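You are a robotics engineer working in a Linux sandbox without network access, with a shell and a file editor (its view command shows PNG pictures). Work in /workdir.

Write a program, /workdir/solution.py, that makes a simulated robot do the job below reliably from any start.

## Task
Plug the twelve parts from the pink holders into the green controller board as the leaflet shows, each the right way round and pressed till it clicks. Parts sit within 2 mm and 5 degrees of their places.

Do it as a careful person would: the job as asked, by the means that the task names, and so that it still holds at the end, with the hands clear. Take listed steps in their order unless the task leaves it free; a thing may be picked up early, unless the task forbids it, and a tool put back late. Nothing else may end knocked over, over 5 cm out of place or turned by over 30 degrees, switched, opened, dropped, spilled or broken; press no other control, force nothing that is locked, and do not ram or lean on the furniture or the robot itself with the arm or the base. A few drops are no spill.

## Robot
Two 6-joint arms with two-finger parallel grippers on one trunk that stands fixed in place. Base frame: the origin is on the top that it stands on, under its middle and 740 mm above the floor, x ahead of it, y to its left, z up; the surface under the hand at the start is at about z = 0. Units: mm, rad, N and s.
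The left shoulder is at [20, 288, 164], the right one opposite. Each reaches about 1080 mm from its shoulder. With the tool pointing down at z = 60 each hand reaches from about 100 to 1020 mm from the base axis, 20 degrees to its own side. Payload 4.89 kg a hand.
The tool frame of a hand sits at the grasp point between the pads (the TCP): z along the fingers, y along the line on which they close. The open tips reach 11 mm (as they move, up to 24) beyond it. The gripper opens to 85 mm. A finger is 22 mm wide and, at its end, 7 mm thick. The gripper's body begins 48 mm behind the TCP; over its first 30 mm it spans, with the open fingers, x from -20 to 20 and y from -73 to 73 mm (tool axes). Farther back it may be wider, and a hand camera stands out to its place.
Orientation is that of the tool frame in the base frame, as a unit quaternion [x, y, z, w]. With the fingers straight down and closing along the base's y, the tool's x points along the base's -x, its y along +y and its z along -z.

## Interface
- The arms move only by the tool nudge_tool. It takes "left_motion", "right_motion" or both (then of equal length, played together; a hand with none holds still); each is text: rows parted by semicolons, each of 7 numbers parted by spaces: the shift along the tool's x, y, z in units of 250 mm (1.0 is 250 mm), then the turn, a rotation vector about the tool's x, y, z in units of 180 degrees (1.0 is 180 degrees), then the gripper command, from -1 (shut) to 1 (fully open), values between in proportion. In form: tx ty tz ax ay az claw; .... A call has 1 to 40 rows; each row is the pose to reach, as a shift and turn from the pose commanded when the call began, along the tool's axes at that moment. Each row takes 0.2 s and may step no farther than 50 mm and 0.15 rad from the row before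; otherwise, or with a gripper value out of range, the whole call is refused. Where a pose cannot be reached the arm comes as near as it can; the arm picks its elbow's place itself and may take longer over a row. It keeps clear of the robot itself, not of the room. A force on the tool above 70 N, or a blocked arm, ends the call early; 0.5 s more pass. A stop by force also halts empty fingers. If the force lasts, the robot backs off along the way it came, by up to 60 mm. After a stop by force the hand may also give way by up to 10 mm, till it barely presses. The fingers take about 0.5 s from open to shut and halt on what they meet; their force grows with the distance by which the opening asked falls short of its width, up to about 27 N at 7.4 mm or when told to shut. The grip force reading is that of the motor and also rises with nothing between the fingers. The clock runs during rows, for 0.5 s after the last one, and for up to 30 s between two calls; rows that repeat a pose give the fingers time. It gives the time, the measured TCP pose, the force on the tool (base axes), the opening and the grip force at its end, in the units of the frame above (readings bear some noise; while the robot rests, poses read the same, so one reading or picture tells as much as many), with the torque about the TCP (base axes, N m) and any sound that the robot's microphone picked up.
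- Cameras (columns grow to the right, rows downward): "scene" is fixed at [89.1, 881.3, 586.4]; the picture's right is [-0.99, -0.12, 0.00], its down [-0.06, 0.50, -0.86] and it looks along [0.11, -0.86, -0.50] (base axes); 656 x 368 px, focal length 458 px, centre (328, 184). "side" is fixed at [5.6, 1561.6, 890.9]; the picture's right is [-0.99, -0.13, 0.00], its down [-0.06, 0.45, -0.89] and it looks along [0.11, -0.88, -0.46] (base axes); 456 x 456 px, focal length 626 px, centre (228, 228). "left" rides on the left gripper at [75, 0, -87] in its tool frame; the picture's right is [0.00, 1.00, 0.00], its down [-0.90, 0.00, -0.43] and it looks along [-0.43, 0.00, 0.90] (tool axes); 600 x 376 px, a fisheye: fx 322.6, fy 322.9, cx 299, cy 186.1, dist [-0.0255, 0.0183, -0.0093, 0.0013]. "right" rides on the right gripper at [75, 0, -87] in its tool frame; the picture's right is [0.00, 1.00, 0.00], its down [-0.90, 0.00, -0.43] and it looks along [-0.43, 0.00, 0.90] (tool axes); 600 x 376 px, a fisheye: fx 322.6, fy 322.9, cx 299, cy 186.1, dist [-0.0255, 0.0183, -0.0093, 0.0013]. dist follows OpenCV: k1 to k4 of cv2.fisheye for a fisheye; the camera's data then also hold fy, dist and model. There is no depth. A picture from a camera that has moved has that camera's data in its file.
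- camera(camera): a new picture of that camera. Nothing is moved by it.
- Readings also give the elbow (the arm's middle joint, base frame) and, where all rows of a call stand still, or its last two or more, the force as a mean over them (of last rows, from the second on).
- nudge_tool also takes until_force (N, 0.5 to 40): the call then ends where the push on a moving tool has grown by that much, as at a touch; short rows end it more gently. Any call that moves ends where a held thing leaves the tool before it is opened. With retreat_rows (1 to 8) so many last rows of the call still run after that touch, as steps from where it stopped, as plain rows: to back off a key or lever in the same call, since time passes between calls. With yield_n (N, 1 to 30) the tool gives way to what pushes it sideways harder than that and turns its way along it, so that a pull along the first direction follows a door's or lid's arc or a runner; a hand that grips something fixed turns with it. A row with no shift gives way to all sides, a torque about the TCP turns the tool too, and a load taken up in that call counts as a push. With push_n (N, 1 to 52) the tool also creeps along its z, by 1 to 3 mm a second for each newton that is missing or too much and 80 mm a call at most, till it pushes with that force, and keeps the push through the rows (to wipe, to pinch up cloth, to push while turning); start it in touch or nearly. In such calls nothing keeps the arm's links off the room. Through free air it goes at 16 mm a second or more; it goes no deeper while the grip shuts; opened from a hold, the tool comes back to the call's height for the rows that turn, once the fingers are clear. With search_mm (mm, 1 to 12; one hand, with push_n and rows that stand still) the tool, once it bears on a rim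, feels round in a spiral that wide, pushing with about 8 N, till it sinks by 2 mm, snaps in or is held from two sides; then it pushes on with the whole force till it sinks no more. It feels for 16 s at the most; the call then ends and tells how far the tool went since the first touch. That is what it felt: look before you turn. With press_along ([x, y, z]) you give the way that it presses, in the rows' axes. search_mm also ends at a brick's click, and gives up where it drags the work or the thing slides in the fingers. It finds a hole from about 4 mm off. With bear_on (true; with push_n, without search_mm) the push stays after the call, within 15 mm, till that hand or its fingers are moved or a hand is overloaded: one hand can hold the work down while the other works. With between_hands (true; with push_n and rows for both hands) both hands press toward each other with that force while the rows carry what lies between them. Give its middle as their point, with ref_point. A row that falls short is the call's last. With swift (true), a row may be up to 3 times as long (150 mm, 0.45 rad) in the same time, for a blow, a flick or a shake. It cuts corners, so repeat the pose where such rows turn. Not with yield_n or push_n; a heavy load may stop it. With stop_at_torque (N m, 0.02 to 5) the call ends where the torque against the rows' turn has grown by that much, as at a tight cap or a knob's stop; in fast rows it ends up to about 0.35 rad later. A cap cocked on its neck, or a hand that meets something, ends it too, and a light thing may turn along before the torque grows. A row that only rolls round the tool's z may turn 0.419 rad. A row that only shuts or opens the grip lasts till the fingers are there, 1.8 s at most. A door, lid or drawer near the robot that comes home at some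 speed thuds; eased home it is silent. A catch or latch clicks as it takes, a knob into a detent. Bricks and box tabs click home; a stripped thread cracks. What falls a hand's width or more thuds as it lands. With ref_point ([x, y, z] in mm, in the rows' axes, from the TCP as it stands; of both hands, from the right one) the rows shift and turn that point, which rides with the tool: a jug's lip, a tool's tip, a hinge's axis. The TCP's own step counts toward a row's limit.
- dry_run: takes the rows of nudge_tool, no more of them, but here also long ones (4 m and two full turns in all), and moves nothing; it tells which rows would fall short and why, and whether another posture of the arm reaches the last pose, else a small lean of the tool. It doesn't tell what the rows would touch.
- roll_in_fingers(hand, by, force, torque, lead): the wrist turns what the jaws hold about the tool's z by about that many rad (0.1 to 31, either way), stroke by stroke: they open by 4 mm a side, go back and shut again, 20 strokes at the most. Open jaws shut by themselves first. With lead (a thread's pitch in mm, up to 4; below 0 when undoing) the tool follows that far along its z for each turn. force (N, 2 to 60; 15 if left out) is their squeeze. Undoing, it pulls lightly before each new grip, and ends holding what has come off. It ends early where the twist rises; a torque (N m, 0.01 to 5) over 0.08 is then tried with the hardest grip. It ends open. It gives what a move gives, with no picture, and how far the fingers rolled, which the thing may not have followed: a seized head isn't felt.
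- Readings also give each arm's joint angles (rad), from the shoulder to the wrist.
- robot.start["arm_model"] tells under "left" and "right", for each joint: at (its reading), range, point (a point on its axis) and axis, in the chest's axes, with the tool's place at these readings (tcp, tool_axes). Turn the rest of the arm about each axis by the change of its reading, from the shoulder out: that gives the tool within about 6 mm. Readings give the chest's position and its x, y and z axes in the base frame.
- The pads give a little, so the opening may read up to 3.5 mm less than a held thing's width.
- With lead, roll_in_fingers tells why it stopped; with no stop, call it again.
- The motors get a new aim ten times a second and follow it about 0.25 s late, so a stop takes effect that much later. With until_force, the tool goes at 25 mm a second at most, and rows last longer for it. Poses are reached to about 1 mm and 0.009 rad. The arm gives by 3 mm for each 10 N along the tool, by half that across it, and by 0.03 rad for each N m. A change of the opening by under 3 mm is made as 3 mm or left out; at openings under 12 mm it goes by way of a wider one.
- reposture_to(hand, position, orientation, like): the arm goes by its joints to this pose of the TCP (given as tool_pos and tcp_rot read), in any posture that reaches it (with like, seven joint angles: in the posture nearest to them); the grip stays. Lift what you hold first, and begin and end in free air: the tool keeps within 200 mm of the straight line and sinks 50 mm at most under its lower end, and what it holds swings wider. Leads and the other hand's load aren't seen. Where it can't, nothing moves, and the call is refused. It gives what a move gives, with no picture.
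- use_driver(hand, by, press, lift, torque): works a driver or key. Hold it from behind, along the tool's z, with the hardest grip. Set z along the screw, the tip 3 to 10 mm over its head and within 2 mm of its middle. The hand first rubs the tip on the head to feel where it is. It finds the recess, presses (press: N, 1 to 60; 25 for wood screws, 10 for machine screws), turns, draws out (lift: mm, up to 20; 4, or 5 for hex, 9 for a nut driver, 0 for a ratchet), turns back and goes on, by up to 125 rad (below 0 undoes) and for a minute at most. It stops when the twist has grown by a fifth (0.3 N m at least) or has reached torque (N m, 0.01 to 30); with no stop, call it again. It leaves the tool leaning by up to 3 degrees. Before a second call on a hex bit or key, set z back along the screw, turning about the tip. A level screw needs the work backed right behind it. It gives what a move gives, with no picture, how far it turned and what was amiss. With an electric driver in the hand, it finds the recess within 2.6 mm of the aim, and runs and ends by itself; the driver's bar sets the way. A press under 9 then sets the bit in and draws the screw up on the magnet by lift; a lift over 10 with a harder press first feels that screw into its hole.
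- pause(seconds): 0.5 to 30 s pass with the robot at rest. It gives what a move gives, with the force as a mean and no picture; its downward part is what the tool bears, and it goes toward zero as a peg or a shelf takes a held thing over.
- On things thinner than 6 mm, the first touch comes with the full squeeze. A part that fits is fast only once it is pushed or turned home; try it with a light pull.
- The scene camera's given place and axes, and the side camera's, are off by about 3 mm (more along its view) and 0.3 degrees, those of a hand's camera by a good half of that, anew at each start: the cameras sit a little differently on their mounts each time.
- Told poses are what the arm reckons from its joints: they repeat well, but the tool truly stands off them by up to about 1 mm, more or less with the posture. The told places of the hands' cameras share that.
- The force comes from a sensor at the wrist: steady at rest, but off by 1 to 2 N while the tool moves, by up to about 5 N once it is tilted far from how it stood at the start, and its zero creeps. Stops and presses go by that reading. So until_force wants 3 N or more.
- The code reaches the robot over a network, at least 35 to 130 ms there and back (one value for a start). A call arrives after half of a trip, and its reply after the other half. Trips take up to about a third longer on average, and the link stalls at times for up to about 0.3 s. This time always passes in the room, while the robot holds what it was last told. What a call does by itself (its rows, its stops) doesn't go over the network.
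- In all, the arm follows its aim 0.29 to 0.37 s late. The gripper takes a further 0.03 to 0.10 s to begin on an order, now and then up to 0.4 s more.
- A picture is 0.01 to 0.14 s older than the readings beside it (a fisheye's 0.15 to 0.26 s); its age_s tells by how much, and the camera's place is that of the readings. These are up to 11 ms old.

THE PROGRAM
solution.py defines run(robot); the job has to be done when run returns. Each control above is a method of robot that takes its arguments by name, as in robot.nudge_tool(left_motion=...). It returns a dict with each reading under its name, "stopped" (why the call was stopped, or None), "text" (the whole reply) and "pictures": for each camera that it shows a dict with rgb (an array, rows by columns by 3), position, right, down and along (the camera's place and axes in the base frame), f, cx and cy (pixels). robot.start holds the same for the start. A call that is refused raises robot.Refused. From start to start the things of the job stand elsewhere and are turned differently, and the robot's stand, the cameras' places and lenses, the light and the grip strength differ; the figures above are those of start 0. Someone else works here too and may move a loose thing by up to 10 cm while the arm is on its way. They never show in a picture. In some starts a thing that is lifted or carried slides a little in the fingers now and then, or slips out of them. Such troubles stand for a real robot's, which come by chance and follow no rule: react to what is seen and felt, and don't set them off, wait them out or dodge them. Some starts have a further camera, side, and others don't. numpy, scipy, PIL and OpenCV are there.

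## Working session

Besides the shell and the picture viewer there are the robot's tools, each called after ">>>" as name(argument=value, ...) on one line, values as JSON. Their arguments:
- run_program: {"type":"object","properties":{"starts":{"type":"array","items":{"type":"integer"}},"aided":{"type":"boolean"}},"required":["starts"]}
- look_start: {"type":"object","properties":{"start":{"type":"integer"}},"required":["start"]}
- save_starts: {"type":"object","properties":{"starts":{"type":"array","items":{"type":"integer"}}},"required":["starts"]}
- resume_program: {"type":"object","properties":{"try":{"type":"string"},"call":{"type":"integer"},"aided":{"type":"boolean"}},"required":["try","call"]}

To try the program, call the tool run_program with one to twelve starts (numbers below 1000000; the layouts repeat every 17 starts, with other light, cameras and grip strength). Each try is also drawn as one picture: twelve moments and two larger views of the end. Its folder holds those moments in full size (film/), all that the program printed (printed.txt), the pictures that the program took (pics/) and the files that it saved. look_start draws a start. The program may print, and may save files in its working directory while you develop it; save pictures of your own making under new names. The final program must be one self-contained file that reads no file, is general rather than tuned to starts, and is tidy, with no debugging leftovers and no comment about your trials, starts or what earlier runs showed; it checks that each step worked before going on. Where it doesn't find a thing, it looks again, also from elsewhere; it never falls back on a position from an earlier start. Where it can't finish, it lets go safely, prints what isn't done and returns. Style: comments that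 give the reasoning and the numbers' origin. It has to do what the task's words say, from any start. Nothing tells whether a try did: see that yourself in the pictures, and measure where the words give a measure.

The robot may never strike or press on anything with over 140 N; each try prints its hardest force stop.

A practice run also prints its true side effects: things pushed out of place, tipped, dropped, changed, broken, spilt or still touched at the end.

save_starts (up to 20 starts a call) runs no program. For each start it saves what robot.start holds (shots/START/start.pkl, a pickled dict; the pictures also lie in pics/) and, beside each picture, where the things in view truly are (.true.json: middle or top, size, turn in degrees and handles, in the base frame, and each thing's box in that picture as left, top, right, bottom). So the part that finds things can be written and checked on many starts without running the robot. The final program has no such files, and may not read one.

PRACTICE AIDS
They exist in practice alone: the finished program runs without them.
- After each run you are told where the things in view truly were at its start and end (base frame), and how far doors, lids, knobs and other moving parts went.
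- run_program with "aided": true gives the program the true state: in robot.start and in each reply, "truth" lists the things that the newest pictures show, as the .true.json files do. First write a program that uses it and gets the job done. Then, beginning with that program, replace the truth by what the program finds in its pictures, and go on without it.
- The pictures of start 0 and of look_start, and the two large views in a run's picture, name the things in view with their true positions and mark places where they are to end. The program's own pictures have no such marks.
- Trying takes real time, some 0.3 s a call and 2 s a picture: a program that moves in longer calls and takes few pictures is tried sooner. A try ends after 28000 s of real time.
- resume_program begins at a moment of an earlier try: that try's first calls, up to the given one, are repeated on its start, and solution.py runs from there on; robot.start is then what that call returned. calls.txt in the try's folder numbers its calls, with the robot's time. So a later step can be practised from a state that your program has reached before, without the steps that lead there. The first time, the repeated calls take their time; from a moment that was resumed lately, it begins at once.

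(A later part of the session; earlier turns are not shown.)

```bash
cd /workdir && cat src/d_bench.py src/e_board.py src/g_looking.py src/h_finding.py
```

```text
# ---------------------------------------------------------------- the bench as a whole

# Colours are compared as (log red/green, log blue/green, log brightness): shade changes only the last.
WOOD, PINK = np.array([0.23, -0.34, 4.75]), np.array([0.30, 0.04, 5.0])


def log_colours(rgb):
    logs = np.log(rgb + 4)
    return np.stack([logs[..., 0] - logs[..., 1], logs[..., 2] - logs[..., 1], logs.mean(-1)], -1)


def is_wood(colours):
    """Wood's hue, at the strength that its grain allows; the walls have less than half of it."""
    strength = colours[..., :2] @ WOOD[:2] / (WOOD[:2] @ WOOD[:2])
    return (strength > 0.66) & (strength < 1.5) & (length(colours[..., :2] - strength[..., None] * WOOD[:2]) < 0.09)


def is_pink(colours):
    return (length(colours[..., :2] - PINK[:2]) < 0.13) & (colours[..., 2] > 4.2)


def is_green(colours):
    return (colours[..., 0] < -0.15) & (colours[..., 1] < 0.0)


def regions(mask, least=0):
    """The connected parts of a mask with at least so many cells, largest first."""
    count, labels, stats, _ = cv2.connectedComponentsWithStats(mask.astype(np.uint8), connectivity=4)
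    sizes = stats[:, cv2.CC_STAT_AREA]
    return [labels == i for i in sorted(range(1, count), key=lambda i: -sizes[i]) if sizes[i] >= least]


def opened(mask, radius):
    return cv2.morphologyEx(mask.astype(np.uint8), cv2.MORPH_OPEN, disc(radius)) > 0


def closed(mask, radius):
    return cv2.morphologyEx(mask.astype(np.uint8), cv2.MORPH_CLOSE, disc(radius)) > 0


# As measured in pictures: the green board and the steel plate under it (half sizes and height), and a holder.
BOARD_TOP, BOARD_HALF, PLATE_HALF = 13.2, np.array([120.0, 80.0]), np.array([132.0, 86.0])
PLATE_TOP = 6.0
HOLDER_TOP, HOLDER_HALF = 10.0, np.array([85.0, 62.5])
MAP = Grid(4.0)


class Bench:
    """What all pictures so far show of the bench, cell by cell."""

    def __init__(self):
        self.seen, self.wood, self.pink, self.green = np.zeros((4,) + MAP.shape)
        self.board = None
        self.holders = []

    def add(self, view):
        for height, test, count in ((0, is_wood, self.wood), (HOLDER_TOP, is_pink, self.pink),
                                    (BOARD_TOP, is_green, self.green)):
            points = MAP.points(height)
            pixels = view.project(points)
            # Near and steep views count most.
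            weight = view.shows(pixels) * (unit(view.eye - points)[..., 2] > 0.4) * (400 / length(view.eye - points)) ** 4
            count += weight * test(sample(view.colours, pixels))
        self.seen += weight

    def fade(self):
        """Lets the coming views outweigh those so far, since things may have been moved."""
        for count in (self.seen, self.wood, self.pink, self.green):
            count *= 0.03

    def rectangles(self, count, half):
        """Poses of the patches of one colour that are about as large as the rectangle, the likest first."""
        found = []
        for region in regions(opened(closed(count > 0.5 * self.seen, 3), 6), 2 * half.prod() / MAP.cell ** 2):
            centre, size, angle = cv2.minAreaRect(MAP.points()[region][:, :2].astype(np.float32))
            misfit = np.abs(np.sort(size) / np.sort(2 * half) - 1).max()
            if misfit < 0.25:
                found.append((misfit, pose(turn('z', rad(angle + 90 * (size[0] < size[1]))), (*centre, 0))))
        return [where for _, where in sorted(found, key=lambda entry: entry[0])]

    def footprint(self, where, half, grid=MAP):
        return grid.fill(np.zeros(grid.shape, np.uint8), place(where, box((*-half, 0), (*half, 0))), 1) > 0

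    def update(self):
        """Sorts the cells into bare bench (with the board, the holders and small things) and the rest."""
        self.holders = self.rectangles(self.pink, HOLDER_HALF)
        flat = opened(self.wood > 0.1 * self.seen, 1)
        for where, half in [(where, HOLDER_HALF) for where in self.holders] + [(self.board, PLATE_HALF)]:
            if where is not None:
                flat |= self.footprint(where, half + 8)
        flat = regions(closed(flat, 2))[0]
        self.flat = ~opened(~flat, 7)      # what is less than 60 mm across is taken for a part

    def room(self):
        """The walls stand where the wood ends. Behind the board, what isn't bench counts as leaflet."""
        x, y = MAP.points()[:, 0, 0], MAP.points()[0, :, 1]
        back_wall = x[self.flat.sum(1) > 80 / MAP.cell].max()
        right_wall = y[self.flat.sum(0) > 120 / MAP.cell].min()
        behind = 320 if self.board is None else self.board[0, 3] + 60
        # A leaflet leans back by 32 degrees from its lower edge; 1.8 is a little steeper than that.
        depth = np.cumsum(~self.flat & (x > behind)[:, None], 0) * MAP.cell
        tall = np.where(self.flat, 0, np.minimum(1.8 * depth, LEAFLET_HEIGHT))
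        return Room(back_wall, right_wall, COARSE.copied(MAP, ndimage.maximum_filter(tall, 3)))


def balance(view, cast=None):
    """Gives the view its colours, with the camera's cast and exposure taken out by way of the wood.

    Returns the cast, for later views of that camera that may show little wood.
    """
    colours = log_colours(view.smooth)
    some = colours[::4, ::4][view.clear[::4, ::4] > 0]
    if cast is None:
        cast = np.zeros(3)
        for _ in range(3):
            wood = some[is_wood(some - cast)]
            if len(wood) > 200:
                cast = np.median(wood, 0) - WOOD
    wood = some[is_wood(some - cast)]
    exposure = np.median(wood[:, 2]) - WOOD[2] if len(wood) > 500 else cast[2]
    view.colours = (colours - (cast[0], cast[1], exposure)).astype(np.float32)
    return cast


# ---------------------------------------------------------------- the board

def rectangle(width, depth, x=0.0, y=0.0, cut=0.0):
    """Corners, anticlockwise; `cut` takes off the corner at -x, -y, as the keys do."""
    w, d = width / 2, depth / 2
    corners = [(w, -d), (w, d), (-w, d)] + ([(-w, cut - d), (cut - w, -d)] if cut else [(-w, -d)])
    return np.array(corners) + (x, y)


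def circle(diameter, x=0.0, y=0.0, count=24, flat=None):
    """A polygon, anticlockwise; `flat` cuts it off that far below its middle."""
    half = 0.0 if flat is None else np.arccos(2 * flat / diameter)
    angles = np.linspace(half, 2 * np.pi - half, count + 1)[:count + (flat is not None)] - np.pi / 2
    return diameter / 2 * np.c_[np.cos(angles), np.sin(angles)] + (x, y)


def outward(outline):
    sides = unit(np.roll(outline, -1, 0) - outline)
    return np.c_[sides[:, 1], -sides[:, 0]]


def grown(outline, by):
    normals = outward(outline)
    before = np.roll(normals, 1, 0)
    return outline + by * (normals + before) / (1 + (normals * before).sum(1))[:, None]


def at_height(outline, z):
    return np.c_[outline, np.full(len(outline), z)]


def spread(start, end, spacing):
    """Points along a line, the ends left out."""
    count = max(1, round(length(end - start) / spacing))
    return start + (end - start) * (np.arange(count)[:, None] + 0.5) / count


# The plugs' outlines: the sockets' openings as measured in pictures, less the 0.3 mm of play on each side.
PLUGS = {'radio': rectangle(14, 26, cut=5.5), 'cpu': rectangle(28, 24, cut=5.5), 'display': rectangle(32, 20, cut=5.5),
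         'buzzer': circle(18, count=9, flat=5.6), 'tilt': rectangle(16, 16, cut=5.5),
         'motor': rectangle(16, 22, cut=5.5), 'fuse': rectangle(24, 3.2), 'relay': rectangle(23, 11, cut=4.2),
         'terminal': rectangle(18, 9, cut=3.4)}
# The sockets in the leaflet's order, in the board's frame (x to the right of its print, y up).
SOCKETS = [('radio', -87, 53), ('cpu', -29, 53), ('display', 29, 53), ('buzzer', 87, 53), ('tilt', -29, 3),
           ('knob', 29, 3), ('motor', -87, 3), ('motor', 87, 3), ('fuse', -29, -47), ('relay', 29, -47),
           ('terminal', -87, -47), ('terminal', 87, -47)]
RIM_TOP, PLAY, RIM_WIDTH = 20.1, 0.3, 2.5
SHAFT_TOP = 29.0      # the knob has no socket: it goes on a shaft that stands on a grey block of the rims' height


def rim_edges():
    """Points along both edges of the rims' tops, the directions in which the white ends, and their sockets."""
    points, normals, owners = [], [], []
    for index, (kind, x, y) in enumerate(SOCKETS):
        rings = ([(rectangle(17, 17), 1)] if kind == 'knob' else
                 [(grown(PLUGS[kind], PLAY), -1), (grown(PLUGS[kind], PLAY + RIM_WIDTH), 1)])
        for outline, sign in rings:
            corners = at_height(outline + (x, y), RIM_TOP)
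            for start, end, normal in zip(corners, np.roll(corners, -1, 0), at_height(outward(outline), 0)):
                line = spread(start, end, 3.0)
                points += list(line)
                normals += [sign * normal] * len(line)
                owners += [index] * len(line)
    return np.array(points), np.array(normals), np.array(owners)


RIM_POINTS, RIM_NORMALS, RIM_OWNERS = rim_edges()


def across(view, points, tangents):
    """The points' pixels, and the unit normals in the picture of the edges that run through them."""
    pixels, further = view.project(np.array([points, points + 0.1 * tangents]))
    along = unit(further - pixels)
    return pixels, np.c_[along[:, 1], -along[:, 0]]


def find_edges(view, pixels, normals, reach, step_of):
    """Looks along each normal for an edge within `reach` pixels, the strong and near rather than others.

    step_of turns the changes of colour along the way into the strength of the edge that is wanted.
    Returns how far off the edges are, and how clear (0 to 1).
    """
    offsets = np.arange(-np.ceil(reach) - 1.5, np.ceil(reach) + 1.6, 0.5)
    lines = pixels[:, None] + offsets[:, None] * normals[:, None]
    beside = normals[:, None, ::-1] * (1, -1)
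    colours = sample(view.smooth, np.array([lines - beside, lines, lines + beside])).mean(0)
    strength = step_of((colours[:, 4:] - colours[:, :-4]) / (colours[:, 2:-2].mean(-1, keepdims=True) + 40))
    before, here, after, offsets = strength[:, :-2], strength[:, 1:-1], strength[:, 2:], offsets[3:-3]
    clarity = np.where((here >= before) & (here > after), here.clip(0) ** 2 / (here ** 2 + 0.12 ** 2), 0)
    best = np.arange(len(pixels)), (np.sqrt(here.clip(0)) * clarity * np.exp(-(offsets / reach) ** 2)).argmax(1)
    fraction = (after - before)[best] / np.maximum((4 * (2 * here - before - after))[best], 1e-6)
    return offsets[best[1]] + fraction.clip(-0.25, 0.25), clarity[best]


def fit_edges(values, spreads, match, reaches):
    """Adjusts values so that a model's edges fall on the pictures'; a priori they are 0 +- spreads.

    match(values, reach) finds the edges. It returns a function that gives the model's distances from them
    for other values, and their weights. Returns the values and the share of edges that fit.
    """
    values, spreads = np.array(values, float), np.asarray(spreads, float)
    deltas = np.diag(np.minimum(spreads, 1) * 1e-3)
    for reach in reaches:
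        distances, weights = match(values, reach)
        first = distances(values)
        slopes = np.stack([(distances(values + delta) - first) / delta.sum() for delta in deltas], 1)
        step = np.zeros(len(values))
        for _ in range(4):
            left = first + slopes @ step
            weighted = slopes.T * weights / (1 + (left / (0.3 * reach)) ** 2) ** 2
            step = -np.linalg.solve(weighted @ slopes + np.diag(spreads ** -2), weighted @ first + values / spreads ** 2)
        values += step
    return values, (weights * np.exp(-left ** 2)).sum() / max(len(left), 1)


def match_rims(view, board, points, normals, reach):
    """The rim points that the view shows, each with the line in the picture that it belongs on."""
    seen = view.shows(view.project(place(board, points)))
    points, tangents = points[seen], np.cross(UP, normals[seen]) @ board[:3, :3].T
    pixels, normals = across(view, place(board, points), tangents)
    normals *= -1      # seen from above, this points away from the white
    offsets, weights = find_edges(view, pixels, normals, reach, lambda change: -change.mean(-1))
    return points, normals, (pixels * normals).sum(1) + offsets, weights


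def rough_board(view, guess):
    """Slides and turns the pattern of the rims about the guess, both ways round, till it lies on white."""
    grid = np.stack(np.meshgrid(np.arange(-150, 151), np.arange(-150, 151), RIM_TOP), -1)[:, :, 0]
    pixels = view.project(place(guess, grid))
    white = sample(view.smooth, pixels).min(-1)
    white = (view.shows(pixels) * (white - cv2.blur(white, (9, 9)))).astype(np.float32)
    best = []
    for angle in rad(np.add.outer((0, 180), np.arange(-8, 8.1, 1.0)).ravel()):
        pattern = np.zeros((261, 261), np.float32)
        middles = np.rint((RIM_POINTS - RIM_NORMALS * RIM_WIDTH / 2) @ turn('z', angle).T + 130).astype(int)
        pattern[middles[:, 1], middles[:, 0]] = 1
        _, score, _, (x, y) = cv2.minMaxLoc(cv2.matchTemplate(white, pattern, cv2.TM_CCORR))
        best.append((score, guess @ pose(turn('z', angle), (x - 20, y - 20, 0))))
    return max(best, key=lambda entry: entry[0])[1]


def fit_board(views, guess, spreads, mounts=(), use=slice(None), reaches=(4, 3, 2, 2, 1.5)):
    """The board's pose from its rims, and the share of them that fit. Also adjusts the camera mounts given.

    spreads: how far the guess may be off in x, y, z and about z.
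    """
    def apply(values):
        for mount, part in zip(mounts, values[4:].reshape(-1, 6)):
            mount[:] = part
        return guess @ pose(turn('z', values[3]), values[:3])

    def match(values, reach):
        board = apply(values)
        found = [match_rims(view, board, RIM_POINTS[use], RIM_NORMALS[use], reach) for view in views]

        def distances(trial):
            moved = apply(trial)
            return np.concatenate([(view.project(place(moved, points)) * normals).sum(1) - lines
                                   for view, (points, normals, lines, _) in zip(views, found)])

        # The arm's own errors are the same for all edges of a picture, so that these count as few.
        return distances, np.concatenate([entry[3] for entry in found]) * 0.2

    # The cameras sit about 1.5 mm and 0.17 degrees off their told poses.
    values, share = fit_edges(np.concatenate([np.zeros(4), *mounts]), [*spreads, *([1.2] * 3 + [0.003] * 3) * len(mounts)],
                              match, reaches)
    return apply(values), share / 0.2


# ---------------------------------------------------------------- choosing where to look from

def hidden_by_balls(eyes, points, balls, radii):
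    """For each eye and point: whether one of that eye's balls lies between them."""
    rays = points - eyes[:, None]
    centres = balls - eyes[:, None]
    along = unit(rays) @ centres.swapaxes(1, 2)
    miss = (centres ** 2).sum(-1)[:, None] - along ** 2
    return ((miss < radii ** 2) & (along > 0) & (along < length(rays)[..., None])).any(-1)


def viewpoints(arm, points, distances, tilt, avoid, side):
    """Tool poses from which the arm's camera sees the points, and their costs, the best first.

    Good is: all points in sight, near, about `tilt` off the vertical, a short way for the arm, from the
    direction `side` (if that isn't zero), and from elsewhere and turned otherwise than the views in `avoid`.
    """
    cell, target = arm.cell, points.mean(0)
    # The target stands above the picture's middle, where the open fingers don't cover it.
    yaw, pitch, above, aside, distance = np.array(list(itertools.product(
        rad(np.arange(0, 360, 30)), rad([-30, -15, 0, 15, 30, 45]), rad([9, 21]), rad([-28, 0, 28]), distances))).T
    axes = turn('z', yaw) @ turn('y', pitch) @ DOWN
    rays = (axes @ CAMERA[:3, :3] @ turn('x', above) @ turn('y', aside))[..., 2]
    eyes = target - distance[:, None] * rays
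    tools = pose(axes, eyes - axes @ CAMERA[:3, 3])
    joints = joints_for(arm.side, tools)
    cost = (3 * np.log(distance / min(distances)) + ((np.arccos(-rays[:, 2]) - tilt) / rad(22)) ** 2
            + 0.5 * length(joints - arm.joints) + 0.5 * pitch ** 2 + 12 * rays @ side)
    for view in avoid:
        cost += 4 * np.exp(-(length(rays - unit(target - view.eye)) / 0.5) ** 2)
        cost += 4 * np.exp(-(length(axes[..., 1] - view.pose[:3, 0]) / 1.1) ** 2)
    keep = np.nonzero(arm.own_clearance(joints) > 0)[0]
    keep = keep[np.argsort(cost[keep])][:500]
    fingers = place(tools[keep], hand_points(85))
    keep = keep[(fingers[..., 2] > cell.room.far[FINE.index(fingers)]).all(-1)]
    parks = cell.room_at_parks(arm, joints[keep]) > 10
    keep, parks = keep[parks.any(1)], parks[parks.any(1)]
    if not len(keep):
        return []
    balls = np.concatenate([arm_balls(arm.side, joints[keep])[:, BALL_LINKS < 8],
                            arm_balls(-arm.side, PARKS[parks.argmax(1)]),
                            np.broadcast_to(POLE_BALLS[:, :3], (len(keep), len(POLE_BALLS), 3))], 1)
    radii = np.r_[BALL_RADII[BALL_LINKS < 8], BALL_RADII, POLE_BALLS[:, 3]] + 6
    in_sight = (arm.frame.shows(arm.frame.lens(place(inverse(tools[keep] @ CAMERA), points)))
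                & ~hidden_by_balls(eyes[keep], points, balls, radii))
    cost = cost[keep] + 12 * (1 - in_sight.mean(1)) + 0.7 * ~parks[:, 0]
    return [(cost[i], tools[keep[i]]) for i in np.argsort(cost)[:5] if in_sight[i].mean() > 0.4]


# ---------------------------------------------------------------- finding the parts

SPOTS = Grid(3.0)
COUNTS = {kind: [socket[0] for socket in SOCKETS].count(kind) for kind in SHAPES}


class Part:
    def __init__(self, kind, where, certainty):
        self.kind, self.shape, self.pose, self.certainty = kind, SHAPES[kind], where, certainty
        self.examined = False      # seen from close by, and not touched since
        self.pressed = False       # pressed in its socket in vain
        self.misfits = 0           # how often it hasn't gone into its socket
        self.failed = []           # tool poses with which it couldn't be gripped

    @property
    def middle(self):
        return place(self.pose, self.shape.middle[None])[0]


def resting(shape, ground):
    """A prior for Search: a loose part isn't sunk in the bench, doesn't hover, and most often stands upright."""
    def prior(poses):
        points = place(poses, shape.edge_points[:60])
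        sunk = -1.5 - points[..., 2].min(-1)
        hovering = (points[..., 2] - ground[FINE.index(points)]).min(-1) - 2
        # The map of the ground may be out of date, so that hovering costs no more than a weak clue is worth.
        return 0.01 * poses[:, 2, 2] - 0.02 * sunk.clip(0) - 0.02 * hovering.clip(0, 3) - 0.002 * hovering.clip(0)

    return prior


def colour_patches(views, kinds, allowed):
    """For each kind, the middles of the patches of its colour, the likeliest first."""
    points = SPOTS.points(14)
    # What no picture shows counts as of every colour, so that the rim of the unseen doesn't stand out.
    shares, seen = np.full((len(kinds),) + SPOTS.shape, 0.01), np.full(SPOTS.shape, 0.01)
    for view in views:
        steep = unit(view.eye - points)[..., 2]
        near = steep > 0.45
        pixels = view.project(points[near])
        weight = view.shows(pixels) * (400 * steep[near] / length(view.eye - points[near])) ** 4
        colours = sample(view.colours, pixels)
        seen[near] += weight
        for share, kind in zip(shares, kinds):
            share[near] += weight * likeness(colours, SHAPES[kind].colour).clip(0)
    patches = {}
    for share, kind in zip(shares / seen, kinds):
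        # A patch of a part's size stands out from what is round it; the board and its plate don't.
        peaks = cv2.GaussianBlur(share, (0, 0), 2) - 0.8 * cv2.GaussianBlur(share, (0, 0), 7)
        found = (peaks == cv2.dilate(peaks, disc(7))) & (peaks > 0.08) & allowed & (seen > 0.05)
        patches[kind] = points[found][np.argsort(-peaks[found])]
    return patches


def best_views(views, centre, count):
    """The nearest views that show most of a part at the centre."""
    around = centre + box((-12, -12, 0), (12, 12, 8))
    showing = [view for view in views if view.shows(view.project(around)).mean() > 0.7 and unit(view.eye - centre)[2] > 0.4]
    return sorted(showing, key=lambda view: length(view.eye - centre))[:count]


def find_parts(views, wanted, allowed, ground, taken):
    """Up to wanted[kind] parts of each kind, where `allowed` and not at the points taken[kind]."""
    def is_free(kind, point):
        return all(length((point - other)[:2]) > 14 for other in taken[kind] + [part.middle for part in found])

    guesses, found = [], []
    for kind, centres in colour_patches(views, list(wanted), allowed).items():
        for centre in [centre for centre in centres if is_free(kind, centre)][:wanted[kind] + 6]:
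            if best_views(views, centre, 1):
                search = Search(SHAPES[kind], best_views(views, centre, 3), centre, resting(SHAPES[kind], ground))
                where = search.improve(search.roughly(centre), search.FINE)[0]
                guesses.append(Part(kind, where, search.certainty(where)))
    # Greys and blacks look alike, so each place goes to the kind that is surest of it.
    for part in sorted(guesses, key=lambda part: -part.certainty):
        if (part.certainty > 0.1 and is_free(part.kind, part.middle)
                and [other.kind for other in found].count(part.kind) < wanted[part.kind]):
            found.append(part)
    return found
```

```bash
cd /workdir && cat src/f_parts.py
```

```text
# ---------------------------------------------------------------- the parts' shapes, and finding their poses

# What a face may be painted with. For the first three the pictures are asked; metal mirrors anything.
BODY, DARK, LIGHT, METAL = range(4)
PLUG_LENGTH = 6.5
SHADE_BLUR = 2.0      # changes of brightness that are slower than this (mm) are shade or glare, not print
# Directions to look from, evenly spread, about 6 degrees apart.
SIGHTS = np.array([(np.sqrt(1 - z * z) * np.cos(a), np.sqrt(1 - z * z) * np.sin(a), z)
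                   for z, a in zip(np.linspace(-0.999, 0.999, 1200), np.arange(1200) * 2.39996)], np.float32)


def lettering(prints):
    """A part's top at 8 pixels per mm: 1 where it is lighter than its ground, -1 where darker.

    prints: (text, or None for a patch; x, y, width, height, shade).
    """
    image = np.zeros((400, 400), np.float32)
    for text, x, y, width, height, shade in prints:
        ink = np.full((1, 1), 255, np.uint8)
        if text:
            ink = cv2.putText(np.zeros((80, 500), np.uint8), text, (20, 60), cv2.FONT_HERSHEY_SIMPLEX, 2, 255, 8)
            left, top, columns, rows = cv2.boundingRect(ink)
            ink = ink[top:top + rows, left:left + columns]
        ink = cv2.resize(ink[::-1], (round(8 * width), round(8 * height)), interpolation=cv2.INTER_AREA) / 255
        column, row = round(200 + 8 * x - 4 * width), round(200 + 8 * y - 4 * height)
        ground = image[row:row + ink.shape[0], column:column + ink.shape[1]]
        ground += ink * (shade - ground)
    return cv2.GaussianBlur(image, (0, 0), 3.5) - cv2.GaussianBlur(image, (0, 0), 8 * SHADE_BLUR)


class Shape:
    """A part as upright prisms (outline, bottom, top, paint), the first of which is the body that is gripped.

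    The origin is under its foot, and its axes are the board's once it is plugged in.
    """

    def __init__(self, colour, blocks, prints=(), underside=(), turns=1):
        self.colour, self.blocks = np.array(colour), blocks
        self.turns = turns      # in how many ways round it fits its socket
        outline, self.bottom, self.top, _ = blocks[0]
        self.is_round = len(outline) > 4
        self.half = np.abs(outline).max(0)
        self.corners = [np.r_[at_height(outline, low), at_height(outline, high)] for outline, low, high, _ in blocks]
        self.hull = np.concatenate(self.corners)
        self.height = self.hull[:, 2].max()
        self.middle = UP * self.height / 2
        random = np.random.default_rng(0)
        faces, edges = (random.permutation(np.concatenate(rows)) for rows in zip(*map(self.sampled, blocks)))
        faces = faces[~self.inside(faces[:, :3] + 0.02 * faces[:, 3:6])]
        edges = edges[~self.inside(edges[:, :3] + 0.02 * (edges[:, 3:6] + edges[:, 6:9]))][:600]
        # In random order, so that the first so many are always spread over the whole part.
        self.points, normals, self.paints = faces[:600, :3], faces[:600, 3:6], faces[:600, 6].astype(int)
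        self.edge_points, self.tangents = edges[:, :3], edges[:, 9:]
        on_top = (faces[:, 5] > 0.5) & (faces[:, 2] > self.top - 0.01)
        printed = faces[on_top | (faces[:, 5] < -0.5) & bool(underside)][:1200]
        self.print_points = printed[:, :3]
        self.pattern = np.where(printed[:, 5] > 0, *(sample(lettering(marks), 8 * printed[:, :2] + 199.5)
                                                     for marks in (prints, underside)))
        # For each direction to look from: how much of each point shows.
        self.face_weights = np.float16((SIGHTS @ normals.T).clip(0) * self.unhidden(self.points + 0.02 * normals))
        self.print_weights = np.float16((SIGHTS @ printed[:, 3:6].T - 0.2).clip(0)
                                        * self.unhidden(self.print_points + 0.02 * printed[:, 3:6]))
        one, two = SIGHTS @ edges[:, 3:6].T > 0, SIGHTS @ edges[:, 6:9].T > 0
        sharp = (edges[:, 3:6] * edges[:, 6:9]).sum(1) < 0.8
        self.edge_weights = (np.where(one != two, 1, 0.6 * (one & sharp)) * np.sqrt(1.001 - (SIGHTS @ self.tangents.T) ** 2)
                             * self.unhidden(self.edge_points + 0.02 * (edges[:, 3:6] + edges[:, 6:9])))
        self.edge_weights = np.float16(self.edge_weights / self.edge_weights.mean())
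        # Points that are seen just beside the part.
        self.halo = (self.edge_points + 1.7 * (edges[:, 3:6] + edges[:, 6:9]))[:250]
        self.halo_weights = self.unhidden(self.halo, -np.inf)

    @staticmethod
    def sampled(block):
        """Rows for the faces (point, normal, paint) and for the edges (point, both faces' normals, tangent)."""
        outline, low, high, paint = block
        sides = at_height(outward(outline), 0)
        grid = np.mgrid[-20:20:0.7, -20:20:0.7].reshape(2, -1).T
        grid = grid[(grid @ sides[:, :2].T < (outline * sides[:, :2]).sum(1)).all(1)]
        faces = [(*point, z, 0, 0, sign, paint) for point in grid for z, sign in ((low, -1), (high, 1))]
        edges = []
        for start, end, normal, before in zip(outline, np.roll(outline, -1, 0), sides, np.roll(sides, 1, 0)):
            if high - low > 0.4:
                faces += [(*point, z, *normal, paint) for point in spread(start, end, 0.7)
                          for z in spread(np.array([low]), np.array([high]), 0.7)[:, 0]]
                edges += [(*start, z, *normal, *before, *UP) for z in spread(np.array([low]), np.array([high]), 1.4)[:, 0]]
            edges += [(*point, z, *normal, 0, 0, sign, *unit(end - start), 0) for point in spread(start, end, 1.4)
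                      for z, sign in ((high, 1), (low, -1)) if high - low > 0.9 or (sign > 0) == (high > 0)]
        return np.array(faces, np.float32), np.array(edges, np.float32)

    def planes(self):
        for outline, low, high, _ in self.blocks:
            sides = outward(outline)
            yield (np.r_[at_height(sides, 0), [UP, -UP]].astype(np.float32),
                   np.r_[(outline * sides).sum(1), high, -low].astype(np.float32))

    def inside(self, points):
        return np.any([(points @ normals.T < levels).all(1) for normals, levels in self.planes()], 0)

    def unhidden(self, points, start=0.0):
        """For each sight and point: whether the ray from the point misses all prisms."""
        free = np.ones((len(SIGHTS), len(points)), bool)
        for normals, levels in self.planes():
            enter, leave = np.full(free.shape, start, np.float32), np.full(free.shape, np.inf, np.float32)
            for normal, level in zip(normals, levels):
                rate = SIGHTS @ normal + 1e-9
                meet = np.outer(1 / rate, level - points.astype(np.float32) @ normal)
                enter[rate < 0] = np.maximum(enter[rate < 0], meet[rate < 0])
                leave[rate > 0] = np.minimum(leave[rate > 0], meet[rate > 0])
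            free &= enter >= leave
        return free


def make_shapes():
    """Sizes, prints and colours (as in log_colours) as measured in pictures."""
    def plug(kind, paint=DARK):
        return PLUGS[kind], 0, PLUG_LENGTH, paint

    def module(kind, width, depth, top=16):
        return [(rectangle(width, depth), PLUG_LENGTH, top, BODY), plug(kind)]

    def pads(width, depth):
        return [(None, x, 0, 1.4, depth - 4, 0.4) for x in (2 - width / 2, width / 2 - 2)]

    return {
        'radio': Shape((0.07, -0.12, 4.8), module('radio', 20, 32) + [(rectangle(13, 17, 0, -3), 16, 19, METAL)],
                       [('RF', 0, -3, 8.3, 4.6, -1)] + [(None, x, 11, 0.8, 6, -0.6) for x in (-3.5, -1.4, 0.7, 2.8, 4.9)]),
        'cpu': Shape((-0.4, 0.58, 4.0), module('cpu', 34, 30) + [
            (rectangle(16, 16, -2, 2), 16, 16.7, METAL), (rectangle(14, 14, -2, 2), 16.7, 17, DARK),
            (rectangle(4.4, 9.4, 10.5, 4), 16, 18, METAL)],
                     pads(34, 30) + [('CPU', 0, -10.5, 16.5, 5.8, 1), (None, -2, 2, 16, 16, 0.7),
                                     (None, -2, 2, 14, 14, -0.4), (None, 10.5, 4, 4.4, 9.4, 0.7)]),
        'display': Shape((0.12, -0.15, 3.4), module('display', 38, 26) + [(rectangle(31, 17.5, 0, 1), 16, 20, BODY)],
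                         pads(38, 26) + [('88:88', 0, 1.1, 25.6, 7.3, 1)]),
        'buzzer': Shape((0.12, -0.15, 3.5), [(circle(24), PLUG_LENGTH, 20.5, BODY), plug('buzzer', BODY)],
                        [('+', 0, 7, 5, 5, 1), (None, 0, 0, 4, 4, -0.4)]),
        'tilt': Shape((0.6, 0.8, 3.9), module('tilt', 22, 22) + [(rectangle(6, 6, 0, 3), 16, 16.7, DARK)],
                      pads(22, 22) + [('TILT', 0, -7.5, 11.7, 4.3, 1), (None, 0, 3, 6, 6, -0.3)]),
        'knob': Shape((0.05, -0.03, 4.4), [(circle(21.8), 0, 17, BODY), (circle(6.6, count=9, flat=2), -0.1, 0, DARK)],
                      [(None, 0, 5.7, 2, 9.5, 1)], [(None, 0, 0.4, 5.5, 5, -1)]),
        'motor': Shape((1.3, -0.3, 3.9), module('motor', 22, 28) + [(rectangle(13.4, 14.2, 0, 3), 16, 24, METAL)],
                       pads(22, 28) + [('MOTOR', 0, -9.8, 14.6, 3.2, 1), (None, 0, 3, 13, 14, 0.7)]),
        'fuse': Shape((0.28, -2.1, 4.0), [(rectangle(28.8, 9), 7, 26.5, BODY)]
                      + [(rectangle(7, 1.9, x), 0, 7, METAL) for x in (-8, 8)], turns=2),
        'relay': Shape((0.8, -1.1, 4.1), module('relay', 29, 17, 28.5),
                       [('RELAY', 0, 3.1, 18.7, 4.3, -1), ('12V 10A', 0, -3.3, 22, 4.3, -1)]),
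        'terminal': Shape((-0.7, -0.75, 4.0), [(rectangle(24, 15), PLUG_LENGTH, 21.5, BODY), plug('terminal', BODY)]
                          + [(circle(5, x, 1, 8), 21.5, 21.8, METAL) for x in (-5.3, 5.3)]
                          + [(rectangle(5.6, 0.1, x, -7.55), 9.5, 15.5, DARK) for x in (-5.3, 5.3)],
                          [(None, x, 1, 4.2, 4.2, 1) for x in (-5.3, 5.3)])}


SHAPES = make_shapes()


def likeness(colours, paint):
    """From -1 to 1: how well the colours go with a paint's."""
    hue, strength = colours[..., :2], length(paint[:2])
    if strength > 0.4:
        # Glare and deep shade both wash a hue out, but keep its direction; it counts while it outdoes the wood's.
        along = hue @ paint[:2] / strength
        aside = length(hue - along[..., None] * paint[:2] / strength)
        weakest = 0.28 + max(WOOD[:2] @ paint[:2] / strength, 0)
        misfit = np.maximum(aside / (0.1 + 0.22 * along.clip(0)), (strength - along).clip(0) / (strength - weakest))
        if paint[1] < 0 and paint[0] < 0:      # the board is green too, but bluer at the same brightness
            misfit = np.maximum(misfit, 1 + 4 * (hue[..., 1] + np.minimum(0.43 * (5.6 - colours[..., 2]), 0.63)))
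    else:
        # Greys take on some of the wood's hue in its light, the more the darker they are.
        wood = hue @ WOOD[:2] / (WOOD[:2] @ WOOD[:2])
        aside = length(hue - wood.clip(-0.2, 1)[..., None] * WOOD[:2])
        brighter = colours[..., 2] - paint[2]
        misfit = np.maximum(aside / 0.16, (wood + 0.7 * brighter).clip(0) / 1.15 if paint[2] < 4 else
                            np.maximum(wood.clip(0) / 0.68, -brighter / 1.0))
    return np.tanh(4 * (1 - misfit)).astype(np.float32)


class Window:
    """The piece of a view round a point, straightened, with what the search asks of it laid out as maps."""

    def __init__(self, view, shape, centre, half=45.0):
        self.shape, self.eye = shape, view.eye
        distance = length(centre - self.eye)
        self.native = view.focal[0] / distance      # pixels per mm
        self.scale = min(1.6 * self.native, 4.0)
        self.size = int(2 * half * self.scale)
        along = unit(centre - self.eye)
        right = unit(np.cross(view.pose[:3, 1], along))
        self.axes = np.array([right, np.cross(along, right), along])
        lens = np.diag([self.scale * distance] * 2 + [1]) + np.outer((self.size / 2, self.size / 2, 0), UP)
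        self.projection = lens @ np.c_[self.axes, -self.axes @ self.eye]
        steps = (np.arange(self.size) + 0.5 - self.size / 2) / self.scale
        pixels = view.project(centre + steps[None, :, None] * self.axes[0] + steps[:, None, None] * self.axes[1])
        self.clear = view.shows(pixels).astype(np.float32)
        self.clear[[0, -1]] = self.clear[:, [0, -1]] = 0
        colours = sample(view.colours, pixels)
        self.paint = np.array([likeness(colours, shape.colour), likeness(colours, np.array([0.12, -0.15, 3.4])),
                               likeness(colours, np.array([0.07, -0.12, 4.8])), np.zeros_like(self.clear)])
        self.paint[DARK] = np.maximum(self.paint[DARK], self.paint[BODY] - 1.2) * 0.7
        coloured = self.paint[BODY].clip(0) * (length(shape.colour[:2]) > 0.4)
        self.paint[METAL] = 0.5 * (self.paint[LIGHT].clip(0) - coloured) - 0.1
        self.paint *= self.clear
        self.shade = colours[..., 2] - cv2.GaussianBlur(colours[..., 2], (0, 0), SHADE_BLUR * self.scale)
        # Edges, as their strength times their doubled direction. Soft changes are shadow or glare and are taken
        # off; a faint edge counts nearly as much as a strong one, unless the strong one is right beside it.
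        pixel = self.scale / self.native
        logs = cv2.GaussianBlur(np.log(sample(view.smooth, pixels) + 12), (0, 0), 0.3 * pixel)
        logs -= cv2.GaussianBlur(logs, (0, 0), 2.5 * pixel)
        doubled = ((cv2.Sobel(logs, -1, 1, 0) + 1j * cv2.Sobel(logs, -1, 0, 1)) ** 2).sum(-1) * (pixel / 8) ** 2
        self.edges = -doubled / (cv2.dilate(np.abs(doubled), disc(2.5 * pixel)) + 0.02 ** 2) * self.clear
        self.blurred = {}

    def maps(self, blur):
        """Paints, edges and shade, blurred by so many mm."""
        def soften(image):
            return cv2.GaussianBlur(image, (0, 0), blur * self.scale).ravel()

        if blur not in self.blurred:
            self.blurred[blur] = (np.concatenate([soften(layer) for layer in self.paint]),
                                  (soften(self.edges.real) + 1j * soften(self.edges.imag))
                                  * np.float32(np.hypot(1, 1.2 * blur * self.native)), soften(self.shade))
        return self.blurred[blur]

    def scores(self, poses, blur, count):
        """For each pose of the part: how well colours, edges and prints agree, judged by `count` points each."""
        shape = self.shape
        paints, edges, shade = self.maps(blur)
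        onto = (self.projection @ poses).astype(np.float32)
        towards = ((self.eye - place(poses, shape.middle[None])) @ poses[:, :3, :3])[:, 0]
        sight = (towards.astype(np.float32) @ SIGHTS.T).argmax(1)

        def cells(points):
            u, v, w = (onto[..., :3] @ points.T + onto[..., 3:]).swapaxes(0, 1)
            column, row = ((value / w).astype(np.int32).clip(0, self.size - 1) for value in (u, v))
            return row * self.size + column

        weights = shape.face_weights[sight, :count].astype(np.float32)
        colour = (weights * paints[cells(shape.points[:count]) + shape.paints[:count] * self.size ** 2]).mean(1) * 4
        weights = shape.halo_weights[sight, :count]
        halo = (weights * paints[cells(shape.halo[:count])].clip(0)).sum(1) / (weights.sum(1) + 1)
        x, y = ((self.axes[:2] @ poses[:, :3, :3]).astype(np.float32) @ shape.tangents[:count].T).swapaxes(0, 1)
        found = edges[cells(shape.edge_points[:count])]
        along = (found.real * (x * x - y * y) + found.imag * 2 * x * y) / (x * x + y * y + 0.01)
        outline = (shape.edge_weights[sight, :count] * along).mean(1)
        prints = np.zeros(len(poses))
        if blur < 1 and shape.pattern.any():
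            where = cells(shape.print_points[:2 * count])
            weights = shape.print_weights[sight, :2 * count] * self.clear.ravel()[where]
            share = weights.mean(1, keepdims=True) + 1e-6
            seen, wanted = (values - (weights * values).mean(1, keepdims=True) / share
                            for values in (shade[where], shape.pattern[:2 * count]))
            spreads = (weights * (seen ** 2 + 0.04 ** 2)).mean(1) * (weights * (wanted ** 2 + 0.05 ** 2)).mean(1)
            prints = ((weights * seen * wanted).mean(1) / np.sqrt(spreads + 1e-9) - 0.12) * np.sqrt(share[:, 0])
        return np.stack([colour, halo, outline, prints], -1)


def stepped(poses, middle, steps):
    """The poses turned about their point `middle` by steps[..., 3:] and shifted by steps[..., :3], in base axes."""
    rotations = Rotation.from_rotvec(steps[..., 3:].reshape(-1, 3)).as_matrix().reshape(steps.shape[:-1] + (3, 3))
    rotations = rotations @ poses[..., :3, :3]
    return pose(rotations, place(poses, middle[None])[..., 0, :] + steps[..., :3] - rotations @ middle)


CUBE_TURNS = Rotation.create_group('O').as_matrix()
LEVEL = np.diag([1.0, 1, 0, 0, 0, 1])      # the freedom of a part that stands on something level


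class Search:
    """Looks for the pose of a part that explains several views best."""
    # Each stage: blur (mm), points, first and last size of the steps tried (mm), rounds.
    ROUGH, CLOSE, FINE = (2.0, 100, 3.0, 1.2, 5), (0.8, 250, 1.3, 0.5, 6), (0.2, 600, 0.5, 0.08, 12)

    def __init__(self, shape, views, centre, prior=lambda poses: 0):
        self.shape, self.prior = shape, prior
        self.windows = [Window(view, shape, centre) for view in views]
        self.random = np.random.default_rng(0)

    def terms(self, poses, stage=FINE):
        return np.mean([np.concatenate([window.scores(some, *stage[:2]) for some in batches(poses, 60000 // stage[1])])
                        for window in self.windows], 0)

    def score(self, poses, stage=FINE):
        return self.terms(poses, stage) @ (0.5, -0.3, 1, 0.6) + self.prior(poses)

    def sharpness(self, where):
        """How well the part's edges and print show at this pose, whatever glare has done to its colour."""
        return self.terms(where[None])[0] @ (0, 0, 1, 0.5)

    def certainty(self, where):
        """Above 0.2 for a part that is there: its edges show, and its colour fills its outline and ends there."""
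        colour, halo, _, _ = self.terms(where[None])[0]
        return self.sharpness(where) * np.clip(1.3 * colour + 0.7, 0, 1) * np.clip(1.2 - 1.4 * halo, 0, 1)

    def improve(self, poses, stage, keep=1, freedom=np.eye(6), spin=True):
        """Tries random steps from each pose and follows the better ones; returns the best distinct poses."""
        sizes, middle = np.r_[1, 1, 1, [1.3 / self.shape.half.max()] * 3], self.shape.middle
        for size in np.geomspace(*stage[2:]):
            steps = (self.random.normal(0, size, (len(poses), 10, 6)) * sizes) @ freedom.T
            steps = np.concatenate([steps, -steps], 1)
            scores = self.score(stepped(poses[:, None], middle, steps).reshape(-1, 4, 4), stage)
            weights = (np.log(5.5) - np.log(1 + (-scores).reshape(len(poses), -1).argsort(1).argsort(1))).clip(0)
            poses = stepped(poses, middle, (weights[..., None] * steps).sum(1) / weights.sum(1)[:, None])
        return self.distinct(poses, stage, keep, spin)

    def distinct(self, poses, stage, keep, spin=True):
        """The best poses that differ; without `spin`, a round part's turn about its axis is no difference."""
        poses = poses[np.argsort(-self.score(poses, stage))]
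        marks = place(poses, self.shape.middle + 10 * np.eye(3)[0 if spin or not self.shape.is_round else 2:])
        kept, left = [], np.ones(len(poses), bool)
        while left.any() and len(kept) < keep:
            kept.append(left.argmax())
            left &= length(marks - marks[kept[-1]]).max(1) > 3
        return poses[kept]

    def roughly(self, centre):
        """Poses that fit, the best first, for a part that lies in any way with its middle near the centre."""
        level = (turn('z', np.arange(6) * np.pi / 12)[:, None] @ CUBE_TURNS).reshape(-1, 3, 3)
        poses, middle = np.zeros((0, 4, 4)), self.shape.middle
        for scatter, count in ((5, 30), (1, 80)):      # the first pass only tells where it is
            rotations = np.r_[level, level, Rotation.random(1200, self.random).as_matrix()]
            tried = pose(rotations, centre - rotations @ middle + self.random.normal(0, scatter, (len(rotations), 3)))
            tried = np.r_[poses, self.distinct(tried, self.ROUGH, count, False)]
            poses = self.improve(tried, self.ROUGH, count // 3, spin=False)
            centre = place(poses[0], middle[None])[0]
        return self.improve(poses, self.CLOSE, 4, spin=False)

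    def exactly(self, poses):
        """Turned over or round, a part has much the same outline; so this tries those ways, and then looks closely."""
        body = UP * (self.shape.bottom + self.shape.top) / 2

        def turned(poses, turns):
            return (poses[:, None] @ pose(turns, body - turns @ body)).reshape(-1, 4, 4)

        others = self.distinct(turned(poses, CUBE_TURNS), self.CLOSE, 25, False)
        poses = self.improve(np.r_[poses, others], self.CLOSE, 8, spin=False)
        if self.shape.is_round:      # only the print tells its ends and its spin, and that takes a close look
            spins = turned(self.improve(poses, self.FINE, 3, spin=False), turn('z', np.arange(36) * np.pi / 18))
            poses = np.r_[self.distinct(spins, self.FINE, 5),
                          self.distinct(turned(spins[:36], turn('x', [np.pi])), self.FINE, 3)]
        return self.improve(poses, self.FINE, 8)

    def settled(self, where):
        """The pose made exactly level and put on the bench or a holder, if it is nearly so and fits as well."""
        face = where[2, :3] * (np.abs(where[2, :3]) > np.cos(rad(9)))
        lowest = place(where, self.shape.hull)[:, 2].min()
        ground = min((0, HOLDER_TOP), key=lambda height: abs(height - lowest))
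        if face.any() and abs(lowest - ground) < 3.5:
            level = stepped(where, self.shape.middle, np.r_[0, 0, 0, np.cross(where[:3, :3] @ unit(face), UP)])
            level[2, 3] += ground - place(level, self.shape.hull)[:, 2].min()
            level = self.improve(level[None], self.FINE, 1, LEVEL)[0]
            if self.score(level[None])[0] > 0.8 * self.score(where[None])[0]:
                return level
        return where
```

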